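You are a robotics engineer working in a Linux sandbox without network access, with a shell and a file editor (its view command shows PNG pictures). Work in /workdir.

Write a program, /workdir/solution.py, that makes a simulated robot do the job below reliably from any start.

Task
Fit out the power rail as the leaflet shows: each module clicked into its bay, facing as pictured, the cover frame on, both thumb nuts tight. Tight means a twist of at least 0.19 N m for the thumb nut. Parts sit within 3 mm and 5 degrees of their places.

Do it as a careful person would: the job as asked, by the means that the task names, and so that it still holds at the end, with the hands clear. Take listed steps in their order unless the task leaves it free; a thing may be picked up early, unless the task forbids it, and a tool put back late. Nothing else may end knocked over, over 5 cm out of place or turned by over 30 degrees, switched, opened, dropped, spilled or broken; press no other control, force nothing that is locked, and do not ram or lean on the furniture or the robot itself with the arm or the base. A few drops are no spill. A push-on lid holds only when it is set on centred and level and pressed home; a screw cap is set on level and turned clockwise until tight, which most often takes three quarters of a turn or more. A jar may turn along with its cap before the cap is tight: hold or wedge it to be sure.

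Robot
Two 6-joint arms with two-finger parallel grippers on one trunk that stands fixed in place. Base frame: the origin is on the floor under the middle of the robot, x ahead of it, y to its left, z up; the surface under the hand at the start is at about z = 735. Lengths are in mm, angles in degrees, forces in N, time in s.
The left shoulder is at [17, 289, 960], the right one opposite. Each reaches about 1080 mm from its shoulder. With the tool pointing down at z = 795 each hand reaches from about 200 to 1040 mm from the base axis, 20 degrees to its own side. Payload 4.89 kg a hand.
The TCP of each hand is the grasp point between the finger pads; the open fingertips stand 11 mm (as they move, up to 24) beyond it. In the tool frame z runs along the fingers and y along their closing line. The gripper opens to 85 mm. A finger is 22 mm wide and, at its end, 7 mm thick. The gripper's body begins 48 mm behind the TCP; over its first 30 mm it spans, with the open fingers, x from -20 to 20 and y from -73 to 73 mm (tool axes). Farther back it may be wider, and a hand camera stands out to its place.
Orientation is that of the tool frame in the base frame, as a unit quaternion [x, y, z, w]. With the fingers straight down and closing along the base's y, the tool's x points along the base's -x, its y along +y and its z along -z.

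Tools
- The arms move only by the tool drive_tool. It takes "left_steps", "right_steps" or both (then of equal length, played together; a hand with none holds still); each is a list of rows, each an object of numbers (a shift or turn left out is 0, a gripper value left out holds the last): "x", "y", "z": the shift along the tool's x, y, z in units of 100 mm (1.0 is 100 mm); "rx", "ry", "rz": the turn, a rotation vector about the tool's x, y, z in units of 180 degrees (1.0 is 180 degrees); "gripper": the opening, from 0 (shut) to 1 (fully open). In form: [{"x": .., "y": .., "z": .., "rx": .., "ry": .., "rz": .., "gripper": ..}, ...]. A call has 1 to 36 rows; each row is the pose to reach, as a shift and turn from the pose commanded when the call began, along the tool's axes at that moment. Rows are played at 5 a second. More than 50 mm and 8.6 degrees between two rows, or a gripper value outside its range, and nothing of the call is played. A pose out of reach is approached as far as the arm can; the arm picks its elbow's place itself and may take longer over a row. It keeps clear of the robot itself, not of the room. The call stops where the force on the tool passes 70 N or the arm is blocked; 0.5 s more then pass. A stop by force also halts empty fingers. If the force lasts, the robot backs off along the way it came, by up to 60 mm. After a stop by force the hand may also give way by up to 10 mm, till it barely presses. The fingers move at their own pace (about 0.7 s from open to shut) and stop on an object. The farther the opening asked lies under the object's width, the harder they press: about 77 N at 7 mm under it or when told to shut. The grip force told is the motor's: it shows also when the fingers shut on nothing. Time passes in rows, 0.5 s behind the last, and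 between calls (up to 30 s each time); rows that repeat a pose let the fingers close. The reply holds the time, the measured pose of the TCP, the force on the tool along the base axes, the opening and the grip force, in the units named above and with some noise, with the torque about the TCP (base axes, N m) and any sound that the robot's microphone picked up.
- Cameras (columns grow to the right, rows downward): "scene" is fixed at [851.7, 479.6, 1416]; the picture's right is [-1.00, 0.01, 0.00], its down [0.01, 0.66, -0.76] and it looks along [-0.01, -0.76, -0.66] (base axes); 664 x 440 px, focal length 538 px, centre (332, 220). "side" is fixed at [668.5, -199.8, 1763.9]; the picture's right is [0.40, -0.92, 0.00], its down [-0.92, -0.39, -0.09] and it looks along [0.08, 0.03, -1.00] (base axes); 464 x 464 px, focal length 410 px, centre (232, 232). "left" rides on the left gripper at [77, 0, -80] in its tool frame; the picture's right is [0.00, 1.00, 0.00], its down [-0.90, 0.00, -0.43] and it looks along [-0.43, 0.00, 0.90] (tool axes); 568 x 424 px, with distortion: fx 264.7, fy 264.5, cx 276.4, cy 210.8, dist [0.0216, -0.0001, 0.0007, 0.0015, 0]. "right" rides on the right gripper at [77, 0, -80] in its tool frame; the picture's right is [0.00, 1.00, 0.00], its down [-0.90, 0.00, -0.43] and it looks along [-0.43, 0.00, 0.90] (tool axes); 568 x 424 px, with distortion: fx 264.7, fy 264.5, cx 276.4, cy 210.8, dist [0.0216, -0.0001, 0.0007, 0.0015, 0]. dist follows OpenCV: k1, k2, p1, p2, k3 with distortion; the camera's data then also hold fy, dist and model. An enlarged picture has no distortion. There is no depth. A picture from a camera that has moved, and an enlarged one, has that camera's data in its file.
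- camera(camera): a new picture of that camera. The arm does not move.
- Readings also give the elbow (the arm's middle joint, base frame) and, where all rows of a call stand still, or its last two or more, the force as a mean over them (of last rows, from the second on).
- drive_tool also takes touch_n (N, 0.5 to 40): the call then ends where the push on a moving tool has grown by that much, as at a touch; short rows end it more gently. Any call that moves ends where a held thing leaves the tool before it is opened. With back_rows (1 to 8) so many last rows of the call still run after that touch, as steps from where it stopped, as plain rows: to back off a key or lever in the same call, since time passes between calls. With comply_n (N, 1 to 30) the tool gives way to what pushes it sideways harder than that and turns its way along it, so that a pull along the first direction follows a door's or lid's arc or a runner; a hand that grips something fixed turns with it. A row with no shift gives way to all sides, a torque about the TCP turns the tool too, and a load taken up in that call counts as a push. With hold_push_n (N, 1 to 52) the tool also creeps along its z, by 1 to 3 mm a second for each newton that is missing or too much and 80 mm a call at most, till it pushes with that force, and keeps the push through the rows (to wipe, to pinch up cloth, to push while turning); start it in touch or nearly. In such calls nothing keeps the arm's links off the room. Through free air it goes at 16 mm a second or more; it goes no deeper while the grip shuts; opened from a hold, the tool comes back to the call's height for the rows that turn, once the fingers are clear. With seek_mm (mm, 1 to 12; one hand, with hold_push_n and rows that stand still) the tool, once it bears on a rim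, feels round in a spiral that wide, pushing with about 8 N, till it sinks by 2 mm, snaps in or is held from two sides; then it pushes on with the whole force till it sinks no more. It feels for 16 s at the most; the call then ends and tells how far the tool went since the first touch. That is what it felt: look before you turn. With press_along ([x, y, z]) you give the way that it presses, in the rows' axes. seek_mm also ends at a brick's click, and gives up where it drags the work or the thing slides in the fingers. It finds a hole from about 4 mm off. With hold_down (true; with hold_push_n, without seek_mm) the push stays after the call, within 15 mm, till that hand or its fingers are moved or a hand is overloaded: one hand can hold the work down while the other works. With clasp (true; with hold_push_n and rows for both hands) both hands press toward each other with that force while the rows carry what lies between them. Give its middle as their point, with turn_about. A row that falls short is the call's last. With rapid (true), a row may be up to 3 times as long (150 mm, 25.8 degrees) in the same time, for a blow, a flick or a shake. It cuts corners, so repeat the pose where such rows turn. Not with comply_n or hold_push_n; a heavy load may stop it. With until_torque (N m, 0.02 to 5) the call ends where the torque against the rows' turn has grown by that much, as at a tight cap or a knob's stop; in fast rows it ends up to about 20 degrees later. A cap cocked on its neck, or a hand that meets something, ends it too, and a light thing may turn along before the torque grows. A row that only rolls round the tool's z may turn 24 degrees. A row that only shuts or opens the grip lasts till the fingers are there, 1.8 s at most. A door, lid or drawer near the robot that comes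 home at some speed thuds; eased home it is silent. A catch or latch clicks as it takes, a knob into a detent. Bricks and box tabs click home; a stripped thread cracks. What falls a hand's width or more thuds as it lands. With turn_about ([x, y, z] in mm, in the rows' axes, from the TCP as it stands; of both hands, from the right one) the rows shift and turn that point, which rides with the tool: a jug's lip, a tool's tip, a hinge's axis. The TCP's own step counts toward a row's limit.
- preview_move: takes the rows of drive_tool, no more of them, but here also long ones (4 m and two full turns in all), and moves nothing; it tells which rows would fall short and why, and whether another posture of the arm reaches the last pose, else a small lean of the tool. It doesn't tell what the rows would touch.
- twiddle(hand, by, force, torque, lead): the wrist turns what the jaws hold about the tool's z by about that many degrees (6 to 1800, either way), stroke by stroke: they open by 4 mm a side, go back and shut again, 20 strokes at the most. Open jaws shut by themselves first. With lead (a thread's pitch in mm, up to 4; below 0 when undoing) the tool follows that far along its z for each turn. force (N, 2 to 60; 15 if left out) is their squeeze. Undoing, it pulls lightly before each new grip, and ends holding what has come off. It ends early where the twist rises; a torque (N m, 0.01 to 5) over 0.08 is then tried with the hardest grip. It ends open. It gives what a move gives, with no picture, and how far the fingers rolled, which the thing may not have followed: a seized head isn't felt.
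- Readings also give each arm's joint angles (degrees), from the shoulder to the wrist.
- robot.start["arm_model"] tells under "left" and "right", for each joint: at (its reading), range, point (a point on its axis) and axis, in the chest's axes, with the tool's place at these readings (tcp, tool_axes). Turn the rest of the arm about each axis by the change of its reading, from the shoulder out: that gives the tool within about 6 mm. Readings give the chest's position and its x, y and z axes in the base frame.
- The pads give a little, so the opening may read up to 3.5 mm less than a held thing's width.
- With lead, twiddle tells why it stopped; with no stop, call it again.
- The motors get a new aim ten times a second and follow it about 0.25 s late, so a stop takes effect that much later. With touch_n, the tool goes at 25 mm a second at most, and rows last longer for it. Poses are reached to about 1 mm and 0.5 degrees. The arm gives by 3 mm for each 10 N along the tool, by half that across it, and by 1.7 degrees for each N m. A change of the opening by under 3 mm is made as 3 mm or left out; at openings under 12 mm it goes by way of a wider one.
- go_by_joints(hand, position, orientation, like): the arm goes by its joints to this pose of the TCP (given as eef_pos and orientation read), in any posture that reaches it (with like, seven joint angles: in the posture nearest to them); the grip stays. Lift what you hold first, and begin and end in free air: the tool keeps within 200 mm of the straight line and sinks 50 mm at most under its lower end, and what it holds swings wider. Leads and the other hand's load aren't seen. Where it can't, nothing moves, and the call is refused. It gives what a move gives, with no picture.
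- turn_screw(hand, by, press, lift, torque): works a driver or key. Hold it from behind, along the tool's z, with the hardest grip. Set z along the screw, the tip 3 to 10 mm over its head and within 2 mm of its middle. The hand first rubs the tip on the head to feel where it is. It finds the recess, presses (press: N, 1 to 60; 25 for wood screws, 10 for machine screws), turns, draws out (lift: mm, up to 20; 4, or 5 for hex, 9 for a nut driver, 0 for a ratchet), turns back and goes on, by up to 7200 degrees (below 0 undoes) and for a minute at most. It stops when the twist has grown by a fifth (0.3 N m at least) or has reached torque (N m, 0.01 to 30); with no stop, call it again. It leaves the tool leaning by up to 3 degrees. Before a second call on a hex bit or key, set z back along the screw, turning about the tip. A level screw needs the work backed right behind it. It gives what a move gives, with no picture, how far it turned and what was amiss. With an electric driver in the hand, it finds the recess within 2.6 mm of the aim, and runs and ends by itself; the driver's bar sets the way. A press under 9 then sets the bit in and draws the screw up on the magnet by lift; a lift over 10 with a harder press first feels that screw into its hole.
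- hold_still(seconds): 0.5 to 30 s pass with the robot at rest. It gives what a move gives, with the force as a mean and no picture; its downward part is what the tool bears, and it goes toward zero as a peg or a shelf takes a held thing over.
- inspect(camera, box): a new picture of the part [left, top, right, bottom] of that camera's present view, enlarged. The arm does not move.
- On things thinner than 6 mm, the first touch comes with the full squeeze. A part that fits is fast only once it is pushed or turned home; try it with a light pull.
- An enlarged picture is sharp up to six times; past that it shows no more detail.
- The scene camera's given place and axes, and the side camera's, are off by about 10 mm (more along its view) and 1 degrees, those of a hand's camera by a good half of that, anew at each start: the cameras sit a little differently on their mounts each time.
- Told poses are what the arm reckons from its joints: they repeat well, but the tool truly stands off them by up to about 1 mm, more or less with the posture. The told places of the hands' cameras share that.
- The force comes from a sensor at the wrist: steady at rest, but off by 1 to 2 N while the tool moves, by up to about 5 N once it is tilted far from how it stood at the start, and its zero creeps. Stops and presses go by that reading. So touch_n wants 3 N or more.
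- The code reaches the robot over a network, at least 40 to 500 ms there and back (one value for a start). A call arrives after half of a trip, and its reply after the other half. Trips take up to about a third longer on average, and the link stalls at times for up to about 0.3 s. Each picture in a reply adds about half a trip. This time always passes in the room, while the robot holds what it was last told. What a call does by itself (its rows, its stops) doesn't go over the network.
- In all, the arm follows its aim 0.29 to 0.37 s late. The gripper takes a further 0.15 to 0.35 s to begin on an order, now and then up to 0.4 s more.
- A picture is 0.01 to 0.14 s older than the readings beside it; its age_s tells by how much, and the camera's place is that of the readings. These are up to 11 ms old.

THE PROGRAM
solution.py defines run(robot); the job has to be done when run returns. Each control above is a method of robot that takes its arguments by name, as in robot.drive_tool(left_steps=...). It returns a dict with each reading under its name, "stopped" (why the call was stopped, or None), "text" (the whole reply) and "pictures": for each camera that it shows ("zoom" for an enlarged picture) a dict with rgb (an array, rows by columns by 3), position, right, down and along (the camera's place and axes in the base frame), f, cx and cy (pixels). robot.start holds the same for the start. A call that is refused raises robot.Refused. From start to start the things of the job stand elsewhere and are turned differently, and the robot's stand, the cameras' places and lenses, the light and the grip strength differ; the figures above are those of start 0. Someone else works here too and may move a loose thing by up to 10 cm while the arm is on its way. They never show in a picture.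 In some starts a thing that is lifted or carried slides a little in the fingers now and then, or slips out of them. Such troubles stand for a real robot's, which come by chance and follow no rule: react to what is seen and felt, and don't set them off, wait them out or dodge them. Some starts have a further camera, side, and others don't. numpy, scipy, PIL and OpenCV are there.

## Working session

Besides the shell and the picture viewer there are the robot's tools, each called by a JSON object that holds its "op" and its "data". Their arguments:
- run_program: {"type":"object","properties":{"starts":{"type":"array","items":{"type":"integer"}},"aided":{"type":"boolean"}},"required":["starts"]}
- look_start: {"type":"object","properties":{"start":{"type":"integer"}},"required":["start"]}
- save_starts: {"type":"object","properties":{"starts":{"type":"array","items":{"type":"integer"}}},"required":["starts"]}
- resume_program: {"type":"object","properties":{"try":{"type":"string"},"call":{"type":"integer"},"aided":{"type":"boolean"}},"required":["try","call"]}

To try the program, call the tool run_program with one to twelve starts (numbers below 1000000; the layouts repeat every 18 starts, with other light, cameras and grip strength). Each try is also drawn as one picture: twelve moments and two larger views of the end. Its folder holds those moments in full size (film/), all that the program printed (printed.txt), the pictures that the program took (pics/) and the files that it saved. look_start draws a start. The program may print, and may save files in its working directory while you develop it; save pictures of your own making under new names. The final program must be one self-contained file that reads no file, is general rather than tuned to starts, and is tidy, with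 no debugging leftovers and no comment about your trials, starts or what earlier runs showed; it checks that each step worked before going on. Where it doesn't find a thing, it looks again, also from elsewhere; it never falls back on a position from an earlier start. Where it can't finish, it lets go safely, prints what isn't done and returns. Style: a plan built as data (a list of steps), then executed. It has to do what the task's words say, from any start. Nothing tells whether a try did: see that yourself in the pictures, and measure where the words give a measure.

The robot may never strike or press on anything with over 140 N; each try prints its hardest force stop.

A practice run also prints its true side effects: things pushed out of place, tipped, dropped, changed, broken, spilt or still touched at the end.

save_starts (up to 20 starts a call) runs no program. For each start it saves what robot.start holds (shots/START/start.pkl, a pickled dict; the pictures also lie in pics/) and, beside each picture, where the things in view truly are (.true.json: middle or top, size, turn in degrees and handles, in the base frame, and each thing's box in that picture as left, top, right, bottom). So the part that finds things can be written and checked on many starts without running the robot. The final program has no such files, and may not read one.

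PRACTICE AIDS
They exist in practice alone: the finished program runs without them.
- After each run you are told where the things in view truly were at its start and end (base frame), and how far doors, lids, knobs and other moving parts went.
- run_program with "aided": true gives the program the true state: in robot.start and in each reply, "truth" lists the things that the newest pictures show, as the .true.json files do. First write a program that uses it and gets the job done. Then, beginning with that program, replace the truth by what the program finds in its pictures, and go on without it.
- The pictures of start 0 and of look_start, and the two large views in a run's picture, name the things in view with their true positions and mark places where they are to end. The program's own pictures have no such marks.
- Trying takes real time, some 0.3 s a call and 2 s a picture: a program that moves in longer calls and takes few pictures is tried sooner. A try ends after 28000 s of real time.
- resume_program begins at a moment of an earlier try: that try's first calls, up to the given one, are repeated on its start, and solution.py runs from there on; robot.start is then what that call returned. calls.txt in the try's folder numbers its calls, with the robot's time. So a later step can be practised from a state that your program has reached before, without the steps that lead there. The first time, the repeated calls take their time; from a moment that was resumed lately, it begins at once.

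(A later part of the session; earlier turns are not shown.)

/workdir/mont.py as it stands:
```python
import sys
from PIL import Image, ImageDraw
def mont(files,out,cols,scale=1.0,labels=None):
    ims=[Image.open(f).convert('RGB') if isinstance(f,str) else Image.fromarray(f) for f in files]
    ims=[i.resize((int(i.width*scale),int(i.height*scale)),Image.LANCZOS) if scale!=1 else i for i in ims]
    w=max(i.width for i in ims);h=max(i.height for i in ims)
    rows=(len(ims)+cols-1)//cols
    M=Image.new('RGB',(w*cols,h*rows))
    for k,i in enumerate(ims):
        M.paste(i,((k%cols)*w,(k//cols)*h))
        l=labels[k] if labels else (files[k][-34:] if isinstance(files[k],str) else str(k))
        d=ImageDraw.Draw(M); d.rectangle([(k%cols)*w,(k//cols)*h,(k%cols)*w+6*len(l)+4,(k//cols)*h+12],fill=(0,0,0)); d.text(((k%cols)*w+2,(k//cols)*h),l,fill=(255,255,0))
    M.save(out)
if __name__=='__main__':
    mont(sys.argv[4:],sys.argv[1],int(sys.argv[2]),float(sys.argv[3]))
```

View /workdir/v/a.png

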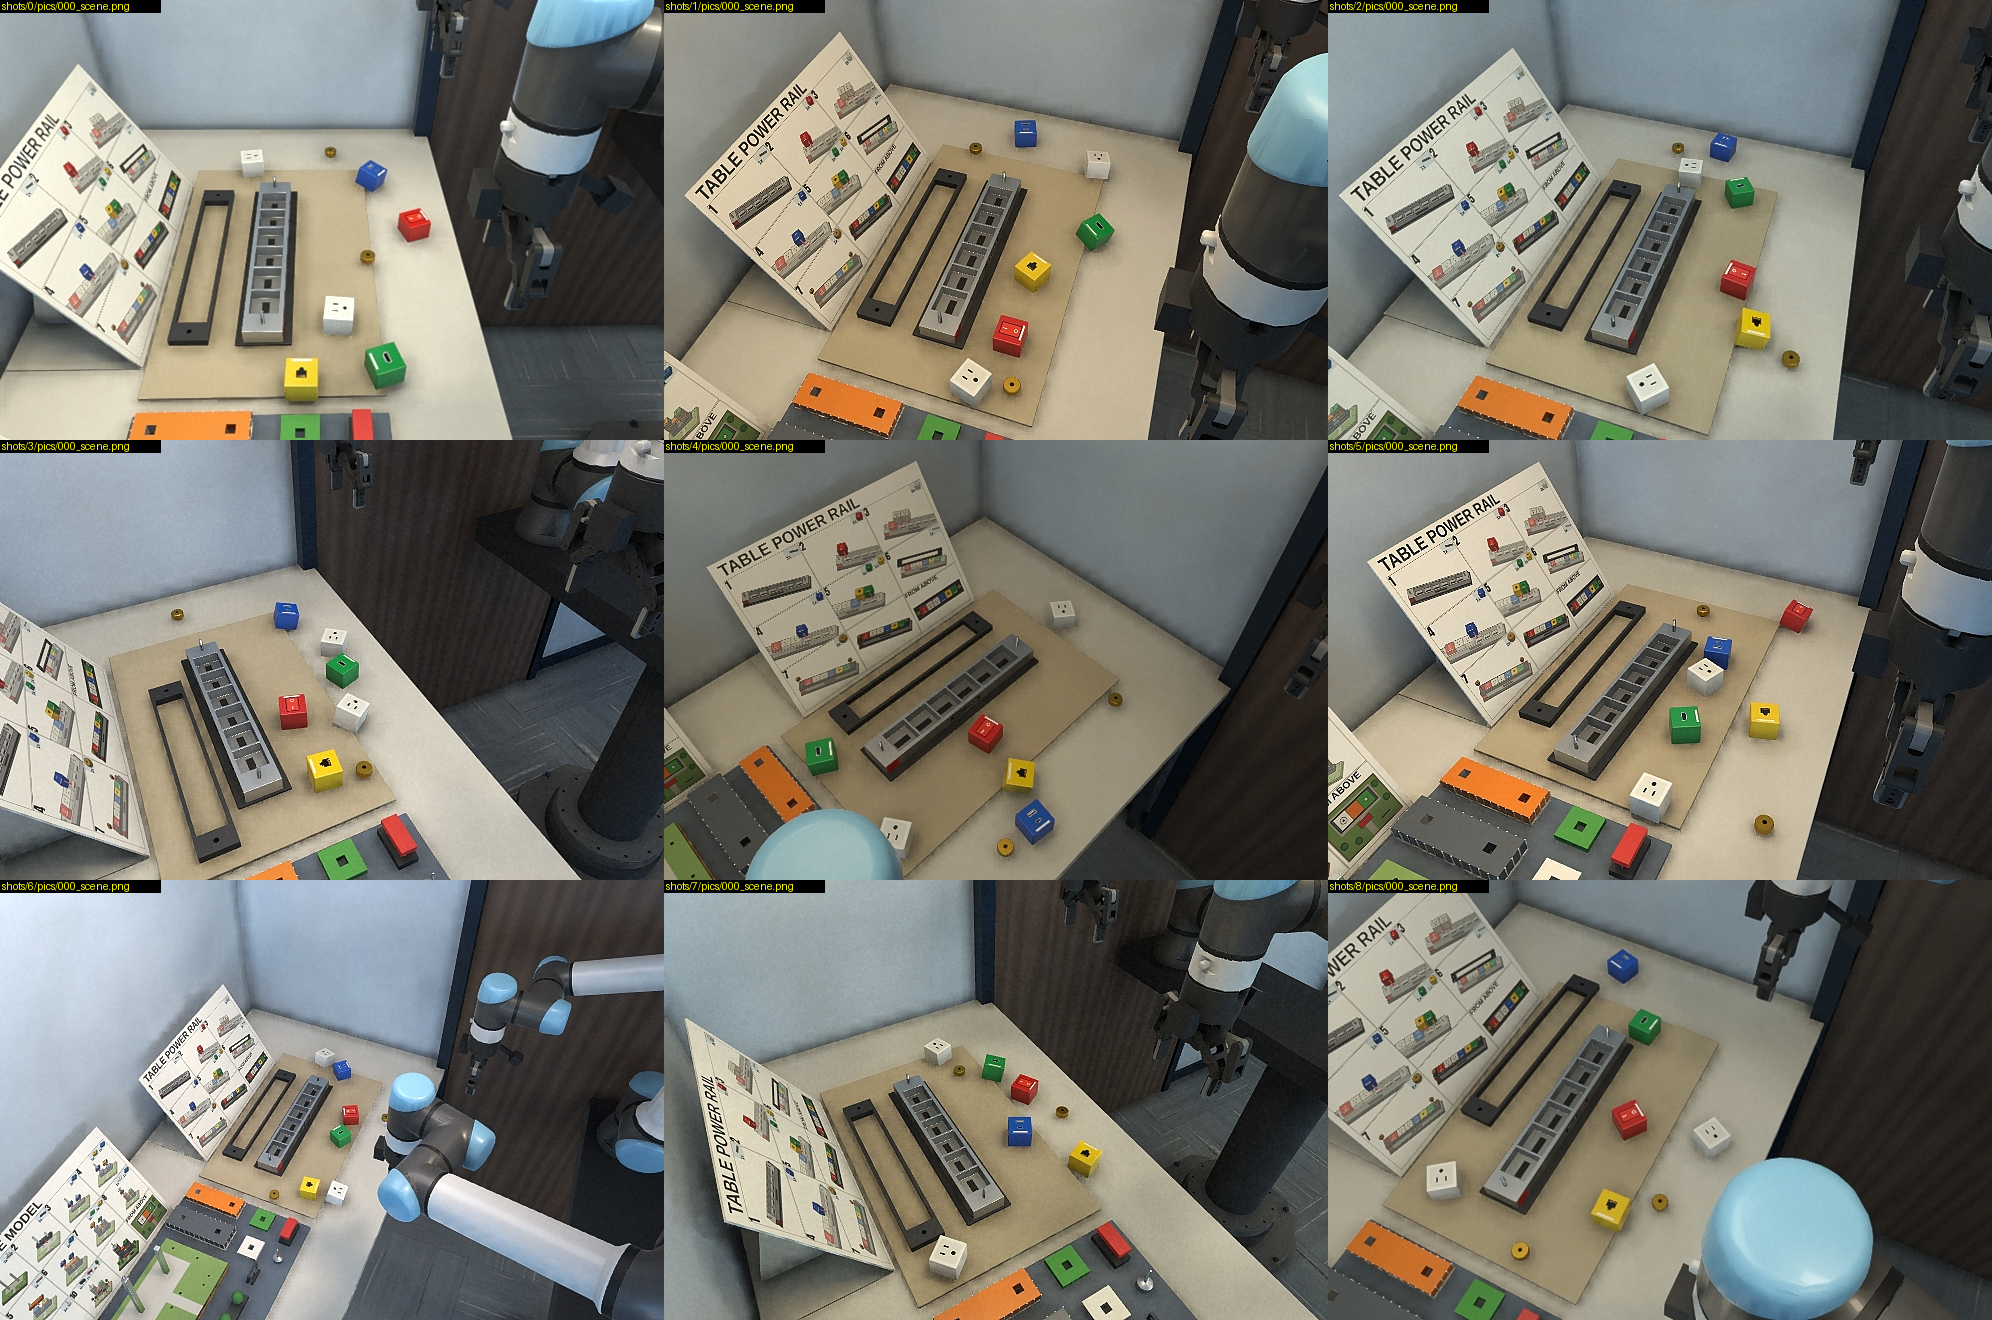

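View /workdir/v/b.png

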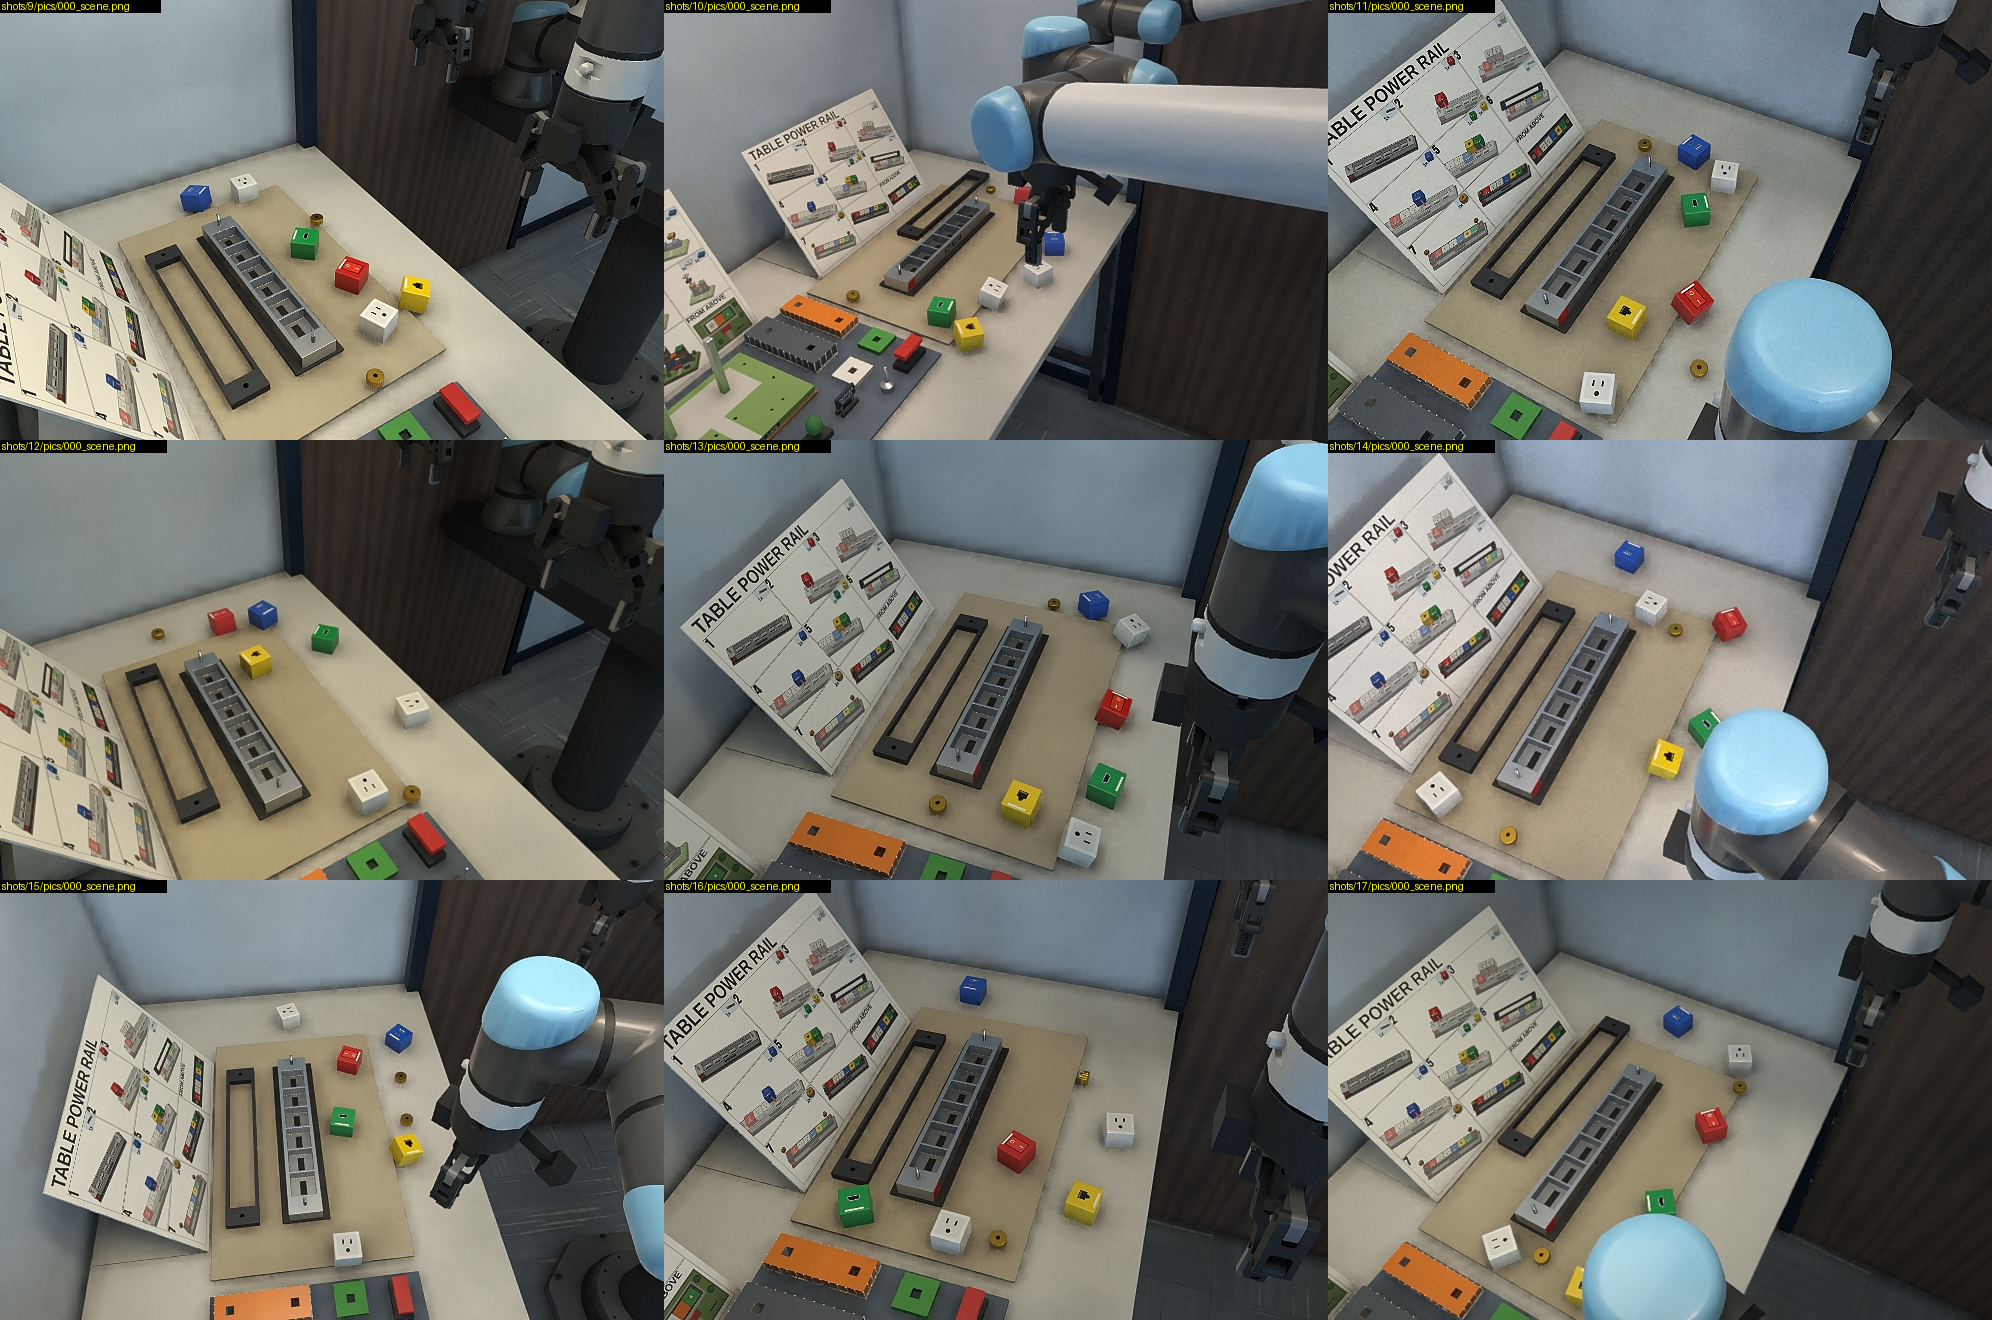

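```bash
cd /workdir; cat > truth.py <<'E'
import json,glob,pickle
def truth(s):
    T={}
    for f in sorted(glob.glob(f'shots/{s}/pics/*.true.json')):
        for t in json.load(open(f))['things']:
            T[(t['name'],tuple(t['centre']))]=t
    return list(T.values())
if __name__=='__main__':
  for s in range(18):
    d=pickle.load(open(f'shots/{s}/start.pkl','rb'))
    print('==',s,d['left_eef_pos'],d['right_eef_pos'],d['left_orientation'],d['right_orientation'],[k for k in d if isinstance(d[k],dict)], d['chest position'])
    for t in sorted(truth(s),key=lambda t:t['name']):
        if any(k in t['name'] for k in('module','rail','frame','nut')): print('  ',t['name'].ljust(22),t['centre'],t['yaw'],t['tilt'],t['foot_top_z'])
E
python3 truth.py
```

```text
== 0 [640.5, 89.3, 989.5] [632.9, -358.5, 1019.6] [0.001, 1.0, -0.001, 0.0] [0.0, 1.0, -0.002, 0.001] ['pictures', 'arm_model'] [-0.0, 0.1, 960.0]
   blue charger module    [734.0, -380.0, 759.0] -125.0 12 [735.0, 784.0]
   cover frame            [1033.0, -165.0, 750.0] -90.0 0 [743.0, 757.0]
   green video module     [750.0, 61.0, 762.0] 108.0 0 [743.0, 781.0]
   power rail             [923.0, -165.0, 772.0] -90.0 0 [743.0, 801.0]
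   red switch module      [667.0, -238.0, 754.0] -70.0 0 [735.0, 773.0]
   thumb nut              [757.0, -159.0, 751.0] 2.0 0 [743.0, 759.0]
   thumb nut              [814.0, -486.0, 743.0] -24.0 0 [735.0, 751.0]
   white outlet module    [811.0, -27.0, 762.0] -96.0 0 [743.0, 781.0]
   white outlet module    [975.0, -420.0, 762.0] -81.0 0 [743.0, 781.0]
   yellow network module  [865.0, 81.0, 762.0] -1.0 0 [743.0, 781.0]
== 1 [599.3, 104.9, 1086.6] [552.9, -432.3, 1030.1] [0.0, 1.0, 0.0, 0.0] [0.0, 1.0, 0.0, -0.001] ['pictures', 'arm_model'] [0.0, 0.1, 960.0]
   blue charger module    [930.0, -545.0, 754.0] -160.0 0 [735.0, 773.0]
   cover frame            [1033.0, -215.0, 750.0] -90.0 0 [743.0, 757.0]
   green video module     [736.0, -319.0, 760.0] 144.0 13 [735.0, 785.0]
   power rail             [923.0, -215.0, 772.0] -90.0 0 [743.0, 801.0]
   red switch module      [816.0, -72.0, 762.0] -90.0 0 [743.0, 781.0]
   thumb nut              [791.0, 1.0, 751.0] 87.0 0 [743.0, 759.0]
   thumb nut              [1014.0, -471.0, 751.0] 131.0 0 [743.0, 759.0]
   white outlet module    [847.0, 18.0, 762.0] -107.0 0 [743.0, 781.0]
   white outlet module    [769.0, -492.0, 759.0] -164.0 12 [735.0, 783.0]
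   yellow network module  [817.0, -199.0, 762.0] -25.0 0 [743.0, 781.0]
== 2 [554.9, 81.6, 1027.2] [491.4, -350.8, 1015.3] [-0.001, 1.0, 0.001, 0.0] [0.0, 1.0, 0.0, 0.0] ['pictures', 'arm_model'] [-0.0, 0.0, 960.0]
   blue charger module    [883.0, -517.0, 754.0] 171.0 0 [735.0, 773.0]
   cover frame            [1033.0, -165.0, 750.0] -90.0 0 [743.0, 757.0]
   green video module     [817.0, -375.0, 762.0] 33.0 0 [743.0, 781.0]
   power rail             [923.0, -165.0, 772.0] -90.0 0 [743.0, 801.0]
   red switch module      [770.0, -162.0, 762.0] 82.0 0 [743.0, 781.0]
   thumb nut              [664.0, -53.0, 743.0] -34.0 0 [735.0, 751.0]
   thumb nut              [977.0, -496.0, 743.0] -159.0 0 [735.0, 751.0]
   white outlet module    [843.0, 68.0, 762.0] 138.0 0 [743.0, 781.0]
   white outlet module    [922.0, -403.0, 762.0] 99.0 0 [743.0, 781.0]
   yellow network module  [728.0, -78.0, 758.0] -169.0 11 [735.0, 782.0]
== 3 [549.0, 112.3, 1071.7] [585.9, -448.3, 986.9] [0.0, 1.0, 0.0, 0.0] [0.0, 1.0, 0.0, 0.0] ['pictures', 'arm_model'] [0.1, -0.0, 959.9]
   blue charger module    [736.0, -426.0, 760.0] 166.0 14 [735.0, 785.0]
   cover frame            [1007.0, -156.0, 750.0] 90.0 0 [743.0, 757.0]
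   green video module     [703.0, -230.0, 754.0] -70.0 0 [735.0, 773.0]
   power rail             [923.0, -215.0, 772.0] -90.0 0 [743.0, 801.0]
   red switch module      [826.0, -166.0, 762.0] -17.0 0 [743.0, 781.0]
   thumb nut              [771.0, -16.0, 751.0] -160.0 0 [743.0, 759.0]
   thumb nut              [936.0, -552.0, 743.0] 168.0 0 [735.0, 751.0]
   white outlet module    [739.0, -124.0, 760.0] -53.0 14 [735.0, 786.0]
   white outlet module    [682.0, -308.0, 754.0] -39.0 0 [735.0, 773.0]
   yellow network module  [829.0, -33.0, 762.0] 83.0 0 [743.0, 781.0]
== 4 [587.8, 91.7, 1017.2] [487.5, -470.5, 1065.2] [0.0, 1.0, 0.0, 0.0] [0.001, 1.0, 0.0, 0.001] ['pictures', 'arm_model'] [-0.2, 0.0, 959.9]
   blue charger module    [668.0, -200.0, 754.0] -97.0 0 [735.0, 773.0]
   cover frame            [1033.0, -265.0, 750.0] -90.0 0 [743.0, 757.0]
   green video module     [990.0, -30.0, 762.0] -29.0 0 [743.0, 781.0]
   power rail             [923.0, -265.0, 772.0] -90.0 0 [743.0, 801.0]
   red switch module      [831.0, -253.0, 762.0] 11.0 0 [743.0, 781.0]
   thumb nut              [673.0, -141.0, 743.0] 72.0 0 [735.0, 751.0]
   thumb nut              [724.0, -479.0, 743.0] -78.0 0 [735.0, 751.0]
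   white outlet module    [796.0, -30.0, 762.0] 35.0 0 [743.0, 781.0]
   white outlet module    [928.0, -562.0, 754.0] -127.0 0 [735.0, 773.0]
   yellow network module  [737.0, -236.0, 760.0] 129.0 13 [735.0, 785.0]
== 5 [544.2, 134.3, 1031.2] [659.6, -373.5, 1084.6] [0.0, 1.0, 0.0, 0.0] [0.0, 1.0, -0.001, 0.0] ['pictures', 'arm_model'] [0.1, -0.0, 959.9]
   blue charger module    [822.0, -255.0, 762.0] 11.0 0 [743.0, 781.0]
   cover frame            [1033.0, -165.0, 750.0] -90.0 0 [743.0, 757.0]
   green video module     [808.0, -66.0, 762.0] -61.0 0 [743.0, 781.0]
   power rail             [920.0, -107.0, 772.0] 87.0 0 [743.0, 801.0]
   red switch module      [722.0, -434.0, 758.0] -8.0 11 [735.0, 781.0]
   thumb nut              [648.0, 44.0, 743.0] -135.0 0 [735.0, 751.0]
   thumb nut              [897.0, -382.0, 751.0] 165.0 0 [743.0, 759.0]
   white outlet module    [798.0, 78.0, 762.0] -1.0 0 [743.0, 781.0]
   white outlet module    [819.0, -184.0, 762.0] -114.0 0 [743.0, 781.0]
   yellow network module  [701.0, -134.0, 754.0] -162.0 0 [735.0, 773.0]
== 6 [548.5, 117.3, 1036.6] [478.4, -292.1, 993.1] [0.0, 1.0, 0.0, 0.001] [0.0, 1.0, 0.0, 0.0] ['pictures', 'arm_model'] [0.1, 0.0, 959.9]
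   blue charger module    [877.0, -405.0, 762.0] -47.0 0 [743.0, 781.0]
   cover frame            [1033.0, -165.0, 750.0] -90.0 0 [743.0, 757.0]
   green video module     [784.0, -163.0, 762.0] 59.0 0 [743.0, 781.0]
   power rail             [923.0, -165.0, 772.0] -90.0 0 [743.0, 801.0]
   red switch module      [787.0, -246.0, 762.0] 118.0 0 [743.0, 781.0]
   thumb nut              [871.0, 76.0, 751.0] -95.0 0 [743.0, 759.0]
   thumb nut              [694.0, -290.0, 743.0] 74.0 0 [735.0, 751.0]
   white outlet module    [723.0, 13.0, 758.0] 94.0 11 [735.0, 781.0]
   white outlet module    [949.0, -438.0, 760.0] 68.0 13 [735.0, 785.0]
   yellow network module  [791.0, 29.0, 762.0] -82.0 0 [743.0, 781.0]
== 7 [641.8, 80.9, 996.9] [523.5, -313.0, 1025.5] [0.0, 1.0, 0.0, 0.0] [0.0, 1.0, 0.0, -0.001] ['pictures', 'arm_model'] [-0.0, 0.0, 960.1]
   blue charger module    [788.0, -109.0, 762.0] 150.0 0 [743.0, 781.0]
   cover frame            [1033.0, -165.0, 750.0] -90.0 0 [743.0, 757.0]
   green video module     [737.0, -297.0, 760.0] 143.0 13 [735.0, 785.0]
   power rail             [923.0, -165.0, 772.0] -90.0 0 [743.0, 801.0]
   red switch module      [711.0, -211.0, 754.0] -149.0 0 [735.0, 773.0]
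   thumb nut              [676.0, -124.0, 743.0] -98.0 0 [735.0, 751.0]
   thumb nut              [803.0, -333.0, 751.0] 129.0 0 [743.0, 759.0]
   white outlet module    [1019.0, 56.0, 762.0] -139.0 0 [743.0, 781.0]
   white outlet module    [820.0, -405.0, 762.0] 20.0 0 [743.0, 781.0]
   yellow network module  [716.0, 2.0, 754.0] -66.0 0 [735.0, 773.0]
== 8 [546.4, 125.2, 1049.3] [665.1, -355.5, 1021.8] [0.0, 1.0, 0.0, 0.0] [-0.001, 1.0, -0.002, 0.0] ['pictures', 'arm_model'] [-0.0, 0.0, 959.7]
   blue charger module    [988.0, -505.0, 754.0] 163.0 0 [735.0, 773.0]
   cover frame            [1040.0, -267.0, 750.0] -92.0 0 [743.0, 757.0]
   green video module     [878.0, -381.0, 762.0] -95.0 0 [743.0, 781.0]
   power rail             [923.0, -165.0, 772.0] -90.0 0 [743.0, 801.0]
   red switch module      [813.0, -195.0, 762.0] -36.0 0 [743.0, 781.0]
   thumb nut              [855.0, 66.0, 751.0] 131.0 0 [743.0, 759.0]
   thumb nut              [709.0, -94.0, 743.0] -136.0 0 [735.0, 751.0]
   white outlet module    [1015.0, 26.0, 762.0] 38.0 0 [743.0, 781.0]
   white outlet module    [682.0, -227.0, 754.0] -119.0 0 [735.0, 773.0]
   yellow network module  [765.0, -43.0, 762.0] -177.0 0 [743.0, 781.0]
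== 9 [654.6, 129.0, 1019.2] [463.8, -315.5, 991.0] [0.0, 1.0, 0.0, 0.0] [0.0, 1.0, 0.0, 0.001] ['pictures', 'arm_model'] [-0.0, 0.0, 960.0]
   blue charger module    [919.0, -466.0, 758.0] -135.0 9 [735.0, 782.0]
   cover frame            [1019.0, -176.0, 750.0] -87.0 0 [743.0, 757.0]
   green video module     [800.0, -229.0, 762.0] 49.0 0 [743.0, 781.0]
   power rail             [909.0, -182.0, 772.0] -87.0 0 [743.0, 801.0]
   red switch module      [772.0, -118.0, 762.0] 32.0 0 [743.0, 781.0]
   thumb nut              [850.0, 63.0, 751.0] -124.0 0 [743.0, 759.0]
   thumb nut              [741.0, -289.0, 751.0] 23.0 0 [743.0, 759.0]
   white outlet module    [791.0, -14.0, 762.0] -156.0 0 [743.0, 781.0]
   white outlet module    [824.0, -444.0, 762.0] 179.0 0 [743.0, 781.0]
   yellow network module  [707.0, -32.0, 759.0] 49.0 10 [735.0, 783.0]
== 10 [555.6, 71.5, 1040.3] [668.3, -411.9, 999.2] [0.0, 1.0, 0.0, 0.0] [0.0, 1.0, 0.0, 0.0] ['pictures', 'arm_model'] [-0.1, -0.2, 960.0]
   blue charger module    [699.0, -326.0, 754.0] 28.0 0 [735.0, 773.0]
   cover frame            [1016.0, -388.0, 750.0] 90.0 0 [743.0, 757.0]
   green video module     [794.0, -6.0, 762.0] -76.0 0 [743.0, 781.0]
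   power rail             [923.0, -215.0, 772.0] -90.0 0 [743.0, 801.0]
   red switch module      [849.0, -488.0, 760.0] 110.0 13 [735.0, 784.0]
   thumb nut              [984.0, 22.0, 751.0] 135.0 0 [743.0, 759.0]
   thumb nut              [951.0, -502.0, 743.0] 117.0 0 [735.0, 751.0]
   white outlet module    [735.0, -101.0, 759.0] 95.0 15 [735.0, 784.0]
   white outlet module    [686.0, -209.0, 754.0] -23.0 0 [735.0, 773.0]
   yellow network module  [721.0, 21.0, 758.0] 138.0 9 [735.0, 782.0]
== 11 [546.1, 126.7, 1003.7] [581.0, -370.1, 1041.1] [0.0, 1.0, 0.0, 0.0] [0.0, 1.0, -0.002, 0.001] ['pictures', 'arm_model'] [-0.2, -0.1, 959.8]
   blue charger module    [871.0, -456.0, 762.0] 77.0 0 [743.0, 781.0]
   cover frame            [1030.0, -214.0, 750.0] -90.0 0 [743.0, 757.0]
   green video module     [808.0, -332.0, 762.0] -54.0 0 [743.0, 781.0]
   power rail             [920.0, -214.0, 772.0] -90.0 0 [743.0, 801.0]
   red switch module      [731.0, -165.0, 759.0] 69.0 13 [735.0, 784.0]
   thumb nut              [678.0, -79.0, 743.0] 102.0 0 [735.0, 751.0]
   thumb nut              [966.0, -438.0, 751.0] -1.0 0 [743.0, 759.0]
   white outlet module    [781.0, 25.0, 762.0] -156.0 0 [743.0, 781.0]
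   white outlet module    [795.0, -426.0, 762.0] -164.0 0 [743.0, 781.0]
   yellow network module  [805.0, -95.0, 762.0] -90.0 0 [743.0, 781.0]
== 12 [607.0, 152.2, 1080.0] [439.8, -347.4, 1029.1] [0.0, 1.0, 0.0, -0.001] [0.0, 1.0, 0.001, 0.001] ['pictures', 'arm_model'] [0.1, 0.0, 960.1]
   blue charger module    [758.0, -417.0, 762.0] -162.0 0 [743.0, 781.0]
   cover frame            [1027.0, -212.0, 750.0] -92.0 0 [743.0, 757.0]
   green video module     [682.0, -290.0, 754.0] 41.0 0 [735.0, 773.0]
   power rail             [923.0, -165.0, 772.0] -90.0 0 [743.0, 801.0]
   red switch module      [838.0, -444.0, 758.0] 90.0 13 [735.0, 782.0]
   thumb nut              [755.0, 91.0, 751.0] -16.0 0 [743.0, 759.0]
   thumb nut              [961.0, -489.0, 743.0] -49.0 0 [735.0, 751.0]
   white outlet module    [653.0, -45.0, 754.0] -100.0 0 [735.0, 773.0]
   white outlet module    [814.0, 61.0, 762.0] -4.0 0 [743.0, 781.0]
   yellow network module  [833.0, -287.0, 762.0] 97.0 0 [743.0, 781.0]
== 13 [610.5, 106.0, 1020.8] [532.2, -287.4, 1004.2] [0.001, 1.0, 0.0, 0.001] [0.0, 1.0, 0.0, 0.0] ['pictures', 'arm_model'] [-0.2, 0.0, 960.0]
   blue charger module    [785.0, -452.0, 758.0] 130.0 9 [735.0, 782.0]
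   cover frame            [1006.0, -174.0, 750.0] -92.0 0 [743.0, 757.0]
   green video module     [688.0, -46.0, 754.0] -101.0 0 [735.0, 773.0]
   power rail             [896.0, -170.0, 772.0] -92.0 0 [743.0, 801.0]
   red switch module      [702.0, -191.0, 758.0] -4.0 13 [735.0, 782.0]
   thumb nut              [910.0, 57.0, 751.0] -2.0 0 [743.0, 759.0]
   thumb nut              [863.0, -448.0, 743.0] -129.0 0 [735.0, 751.0]
   white outlet module    [706.0, 55.0, 758.0] 90.0 12 [735.0, 781.0]
   white outlet module    [702.0, -394.0, 760.0] 54.0 13 [735.0, 785.0]
   yellow network module  [795.0, 24.0, 762.0] 174.0 0 [743.0, 781.0]
== 14 [596.6, 93.1, 1006.1] [463.9, -314.0, 1081.8] [0.0, 1.0, 0.0, 0.0] [0.0, 1.0, 0.001, 0.0] ['pictures', 'arm_model'] [0.1, 0.0, 960.0]
   blue charger module    [967.0, -503.0, 754.0] -6.0 0 [735.0, 773.0]
   cover frame            [1033.0, -165.0, 750.0] -90.0 0 [743.0, 757.0]
   green video module     [694.0, -203.0, 754.0] -33.0 0 [735.0, 773.0]
   power rail             [923.0, -165.0, 772.0] -90.0 0 [743.0, 801.0]
   red switch module      [730.0, -418.0, 759.0] 49.0 10 [735.0, 783.0]
   thumb nut              [898.0, 74.0, 751.0] -148.0 0 [743.0, 759.0]
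   thumb nut              [816.0, -371.0, 751.0] 47.0 0 [743.0, 759.0]
   white outlet module    [1021.0, 62.0, 762.0] 70.0 0 [743.0, 781.0]
   white outlet module    [874.0, -394.0, 762.0] -97.0 0 [743.0, 781.0]
   yellow network module  [735.0, -124.0, 759.0] 97.0 15 [735.0, 784.0]
== 15 [520.1, 504.3, 1019.0] [558.9, -38.6, 1008.6] [0.0, 1.0, 0.0, 0.0] [0.0, 1.0, 0.0, 0.0] ['pictures', 'arm_model'] [-0.2, 0.1, 960.0]
   blue charger module    [825.0, 134.0, 754.0] 173.0 0 [735.0, 773.0]
   cover frame            [918.0, 543.0, 750.0] -45.0 0 [743.0, 757.0]
   green video module     [783.0, 396.0, 762.0] -151.0 0 [743.0, 781.0]
   power rail             [840.0, 465.0, 772.0] -45.0 0 [743.0, 801.0]
   red switch module      [869.0, 260.0, 762.0] -71.0 0 [743.0, 781.0]
   thumb nut              [693.0, 304.0, 743.0] -28.0 0 [735.0, 751.0]
   thumb nut              [763.0, 219.0, 743.0] 125.0 0 [735.0, 751.0]
   white outlet module    [626.0, 593.0, 762.0] -136.0 0 [743.0, 781.0]
   white outlet module    [1067.0, 234.0, 754.0] 152.0 0 [735.0, 773.0]
   yellow network module  [653.0, 370.0, 758.0] -122.0 12 [735.0, 781.0]
== 16 [538.9, 152.7, 1085.0] [557.1, -295.7, 1079.1] [0.0, 1.0, 0.0, 0.0] [0.0, 1.0, 0.0, 0.0] ['pictures', 'arm_model'] [0.1, -0.2, 959.9]
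   blue charger module    [999.0, -488.0, 754.0] 178.0 0 [735.0, 773.0]
   cover frame            [1033.0, -165.0, 750.0] -90.0 0 [743.0, 757.0]
   green video module     [996.0, 57.0, 762.0] -150.0 0 [743.0, 781.0]
   power rail             [923.0, -165.0, 772.0] -90.0 0 [743.0, 801.0]
   red switch module      [801.0, -104.0, 762.0] 69.0 0 [743.0, 781.0]
   thumb nut              [786.0, 46.0, 751.0] -22.0 0 [743.0, 759.0]
   thumb nut              [734.0, -309.0, 747.0] 87.0 90 [732.0, 763.0]
   white outlet module    [850.0, 59.0, 762.0] 179.0 0 [743.0, 781.0]
   white outlet module    [657.0, -199.0, 754.0] -169.0 0 [735.0, 773.0]
   yellow network module  [684.0, -46.0, 754.0] -98.0 0 [735.0, 773.0]
== 17 [605.0, 173.5, 1012.5] [567.4, -306.7, 1066.4] [0.0, 1.0, 0.0, 0.0] [0.0, 1.0, 0.0, -0.001] ['pictures', 'arm_model'] [-0.1, -0.1, 960.1]
   blue charger module    [931.0, -500.0, 754.0] -17.0 0 [735.0, 773.0]
   cover frame            [1042.0, -268.0, 750.0] 89.0 0 [743.0, 757.0]
   green video module     [760.0, -110.0, 762.0] 125.0 0 [743.0, 781.0]
   power rail             [923.0, -165.0, 772.0] -90.0 0 [743.0, 801.0]
   red switch module      [758.0, -291.0, 762.0] 47.0 0 [743.0, 781.0]
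   thumb nut              [881.0, 43.0, 751.0] -80.0 0 [743.0, 759.0]
   thumb nut              [751.0, -401.0, 751.0] -174.0 0 [743.0, 759.0]
   white outlet module    [939.0, 62.0, 762.0] -37.0 0 [743.0, 781.0]
   white outlet module    [780.0, -463.0, 754.0] 29.0 0 [735.0, 773.0]
   yellow network module  [792.0, 55.0, 762.0] 11.0 0 [743.0, 781.0]
```

```bash
cd /workdir; python3 mont.py v/a.png 3 1 shots/{0..8}/pics/000_right.png; python3 mont.py v/b.png 3 1 shots/{9..17}/pics/000_right.png
```

```text
(no output)
```

View /workdir/v/a.png

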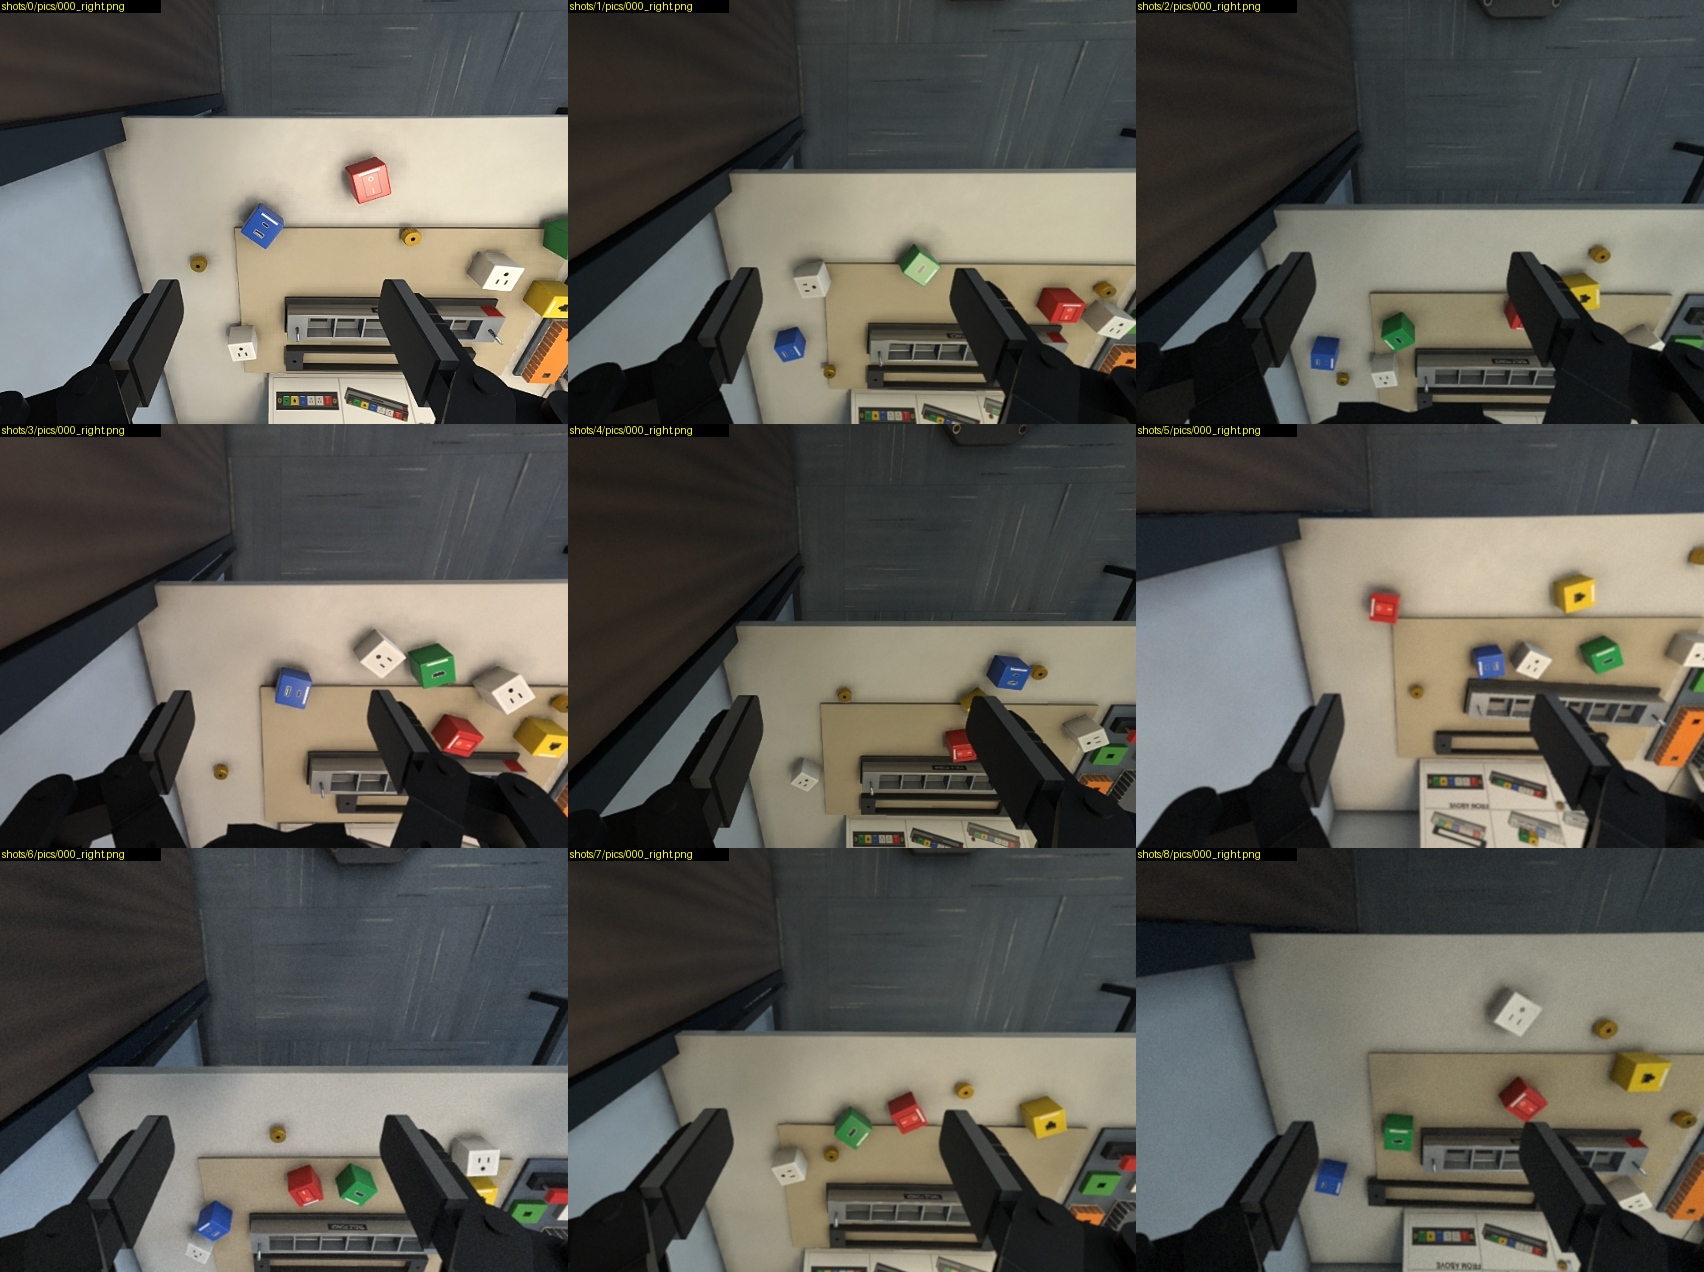

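```bash
cd /workdir; python3 - <<'E'
import pickle,numpy as np
from scipy.spatial.transform import Rotation as R
for s in range(18):
    d=pickle.load(open(f'shots/{s}/start.pkl','rb'))
    out=[]
    for h in ('left','right'):
        p=d['pictures'][h]; Rt=R.from_quat(d[h+'_orientation']).as_matrix()
        out.append((np.round(Rt.T@(p['position']-d[h+'_eef_pos']),1).tolist(),np.round(Rt.T@p['along'],2).tolist(),np.round(Rt.T@p['right'],2).tolist(),p['f'],p['rgb'].shape[:2],p.get('model'),p.get('dist',np.zeros(1)).tolist()))
    print(s,out[1],out[0][:2],out[0][3]); print('     ',[(c,p['position'].tolist(),p['f'],p['rgb'].shape[:2],p.get('model')) for c,p in d['pictures'].items() if c in('scene','side')])
E
cat > solution.py <<'E'
import numpy as np, pickle
from PIL import Image
def run(robot):
    r=robot.inspect(camera='scene',box=[30,15,330,300])
    print(r['text']); print({k:v for k,v in r['pictures']['zoom'].items() if k!='rgb'}, r['pictures']['zoom']['rgb'].shape)
    for b in ([190,20,300,110],[120,60,230,150],[170,80,280,170],[200,120,310,210],[40,120,160,210],[90,150,200,240],[110,190,230,280]):
        r=robot.inspect(camera='scene',box=b)
    print(dir(robot))
E
```

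```text
0 ([77.3, -0.4, -80.9], [-0.43, -0.0, 0.9], [-0.0, 1.0, -0.0], 264.7, (424, 568), 'radial', [0.0216, -0.0001, 0.0007, 0.0015, 0.0]) ([76.2, 0.1, -79.4], [-0.43, 0.0, 0.9]) 264.7
      [('scene', [851.7, 479.6, 1416.0], 538.1, (440, 664), None), ('side', [668.5, -199.8, 1763.9], 410.3, (464, 464), None)]
1 ([77.4, -0.3, -80.3], [-0.43, -0.0, 0.9], [-0.0, 1.0, -0.0], 264.7, (424, 568), 'radial', [0.0216, -0.0001, 0.0007, 0.0015, 0.0]) ([76.3, -0.3, -79.5], [-0.43, -0.0, 0.9]) 264.7
      [('scene', [697.6, 364.4, 1537.6], 582.4, (440, 664), None), ('side', [1020.7, 759.2, 2177.1], 637.4, (464, 464), None)]
2 ([76.6, -0.2, -80.6], [-0.43, -0.0, 0.9], [-0.0, 1.0, 0.0], 264.7, (424, 568), 'radial', [0.0216, -0.0001, 0.0007, 0.0015, 0.0]) ([77.3, 0.3, -79.8], [-0.43, -0.0, 0.9]) 264.7
      [('scene', [695.5, 426.9, 1457.7], 553.0, (440, 664), None), ('side', [601.5, 1067.5, 1844.4], 637.4, (464, 464), None)]
3 ([72.6, -0.3, -70.5], [-0.43, -0.0, 0.9], [-0.0, 1.0, 0.0], 264.7, (424, 568), 'radial', [0.0216, -0.0001, 0.0007, 0.0015, 0.0]) ([76.4, 0.1, -79.6], [-0.43, -0.0, 0.9]) 264.7
      [('scene', [1021.1, 434.3, 1414.0], 529.6, (440, 664), None), ('side', [682.7, -327.9, 1776.8], 459.2, (464, 464), None)]
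4 ([77.3, 0.0, -80.5], [-0.43, 0.0, 0.9], [0.0, 1.0, -0.0], 264.7, (424, 568), 'radial', [0.0216, -0.0001, 0.0007, 0.0015, 0.0]) ([76.7, -0.3, -79.5], [-0.43, 0.0, 0.9]) 264.7
      [('scene', [452.9, 101.9, 1611.5], 567.6, (440, 664), None), ('side', [154.1, 416.1, 2223.4], 637.4, (464, 464), None)]
5 ([77.6, -0.1, -80.7], [-0.43, -0.0, 0.9], [0.0, 1.0, 0.0], 264.7, (424, 568), 'radial', [0.0216, -0.0001, 0.0007, 0.0015, 0.0]) ([76.6, 0.2, -79.6], [-0.43, -0.0, 0.9]) 264.7
      [('scene', [595.8, 507.1, 1403.9], 562.8, (440, 664), None), ('side', [1152.1, 493.3, 1842.8], 583.4, (464, 464), None)]
6 ([76.6, 0.5, -80.7], [-0.43, -0.0, 0.9], [-0.0, 1.0, 0.0], 264.7, (424, 568), 'radial', [0.0216, -0.0001, 0.0007, 0.0015, 0.0]) ([78.5, -0.3, -79.2], [-0.43, -0.0, 0.9]) 264.7
      [('scene', [396.8, 824.4, 2080.3], 604.4, (440, 664), None), ('side', [581.8, 349.3, 1530.3], 573.4, (464, 464), None)]
7 ([76.7, -0.5, -80.7], [-0.43, 0.0, 0.9], [-0.0, 1.0, -0.0], 264.7, (424, 568), 'radial', [0.0216, -0.0001, 0.0007, 0.0015, 0.0]) ([77.3, 0.3, -79.6], [-0.43, -0.0, 0.9]) 264.7
      [('scene', [1138.1, 388.9, 1430.5], 479.0, (440, 664), None), ('side', [630.1, 27.0, 1725.0], 475.7, (464, 464), None)]
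8 ([77.4, -0.6, -80.9], [-0.43, -0.0, 0.9], [-0.0, 1.0, -0.0], 264.7, (424, 568), 'radial', [0.0216, -0.0001, 0.0007, 0.0015, 0.0]) ([76.6, 0.1, -79.3], [-0.43, -0.0, 0.9]) 264.7
      [('scene', [560.8, 249.8, 1612.8], 604.4, (440, 664), None), ('side', [1099.0, 668.4, 1673.0], 590.7, (464, 464), None)]
9 ([77.4, 0.1, -80.7], [-0.43, 0.0, 0.9], [0.0, 1.0, -0.0], 264.7, (424, 568), 'radial', [0.0216, -0.0001, 0.0007, 0.0015, 0.0]) ([76.4, -0.2, -79.5], [-0.43, 0.0, 0.9]) 264.7
      [('scene', [1133.5, 404.3, 1373.5], 527.3, (440, 664), None), ('side', [543.7, 771.0, 1564.8], 637.4, (464, 464), None)]
10 ([76.7, 0.3, -80.6], [-0.43, -0.0, 0.9], [0.0, 1.0, 0.0], 264.7, (424, 568), 'radial', [0.0216, -0.0001, 0.0007, 0.0015, 0.0]) ([77.4, -0.2, -79.6], [-0.43, -0.0, 0.9]) 264.7
      [('scene', [290.4, 710.9, 1490.7], 604.4, (440, 664), None), ('side', [1100.0, 749.7, 1518.7], 620.7, (464, 464), None)]
11 ([78.6, -0.3, -80.1], [-0.43, 0.0, 0.9], [-0.0, 1.0, -0.0], 264.7, (424, 568), 'radial', [0.0216, -0.0001, 0.0007, 0.0015, 0.0]) ([76.4, -0.3, -79.5], [-0.43, 0.0, 0.9]) 264.7
      [('scene', [539.2, 283.3, 1569.2], 604.4, (440, 664), None), ('side', [1030.4, 630.6, 1749.5], 614.1, (464, 464), None)]
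12 ([77.3, 0.6, -81.2], [-0.43, -0.0, 0.9], [-0.0, 1.0, 0.0], 264.7, (424, 568), 'radial', [0.0216, -0.0001, 0.0007, 0.0015, 0.0]) ([76.4, -0.2, -79.4], [-0.43, -0.0, 0.9]) 264.7
      [('scene', [1093.6, 437.3, 1406.7], 529.5, (440, 664), None), ('side', [386.6, 1080.0, 1835.3], 637.4, (464, 464), None)]
13 ([76.7, 0.7, -80.9], [-0.43, -0.0, 0.9], [-0.0, 1.0, 0.0], 264.7, (424, 568), 'radial', [0.0216, -0.0001, 0.0007, 0.0015, 0.0]) ([77.2, -0.5, -79.7], [-0.43, -0.0, 0.9]) 264.7
      [('scene', [682.0, 443.5, 1443.2], 559.8, (440, 664), None), ('side', [1071.9, 993.2, 1917.8], 637.4, (464, 464), None)]
14 ([76.2, -0.1, -80.8], [-0.43, -0.0, 0.9], [-0.0, 1.0, 0.0], 264.7, (424, 568), 'radial', [0.0216, -0.0001, 0.0007, 0.0015, 0.0]) ([77.5, 0.6, -79.2], [-0.43, -0.0, 0.9]) 264.7
      [('scene', [604.0, 267.4, 1630.1], 604.4, (440, 664), None), ('side', [135.8, 492.6, 2236.1], 637.4, (464, 464), None)]
15 ([77.6, -0.2, -80.9], [-0.43, 0.0, 0.9], [0.0, 1.0, -0.0], 264.7, (424, 568), 'radial', [0.0216, -0.0001, 0.0007, 0.0015, 0.0]) ([76.2, -0.4, -79.1], [-0.43, 0.0, 0.9]) 264.7
      [('scene', [467.6, 828.6, 1557.4], 490.2, (440, 664), None), ('side', [753.5, 135.4, 1777.3], 499.3, (464, 464), None)]
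16 ([77.8, -0.3, -80.4], [-0.43, 0.0, 0.9], [-0.0, 1.0, -0.0], 264.7, (424, 568), 'radial', [0.0216, -0.0001, 0.0007, 0.0015, 0.0]) ([76.3, -0.3, -79.6], [-0.43, -0.0, 0.9]) 264.7
      [('scene', [653.4, 449.6, 1514.5], 604.4, (440, 664), None), ('side', [993.8, 819.0, 2173.0], 637.4, (464, 464), None)]
17 ([76.5, 0.4, -80.7], [-0.43, 0.0, 0.9], [-0.0, 1.0, -0.0], 264.7, (424, 568), 'radial', [0.0216, -0.0001, 0.0007, 0.0015, 0.0]) ([77.5, 0.3, -79.4], [-0.43, 0.0, 0.9]) 264.7
      [('scene', [542.5, 276.9, 1591.5], 588.7, (440, 664), None), ('side', [1172.7, 301.9, 1513.1], 398.6, (464, 464), None)]
```

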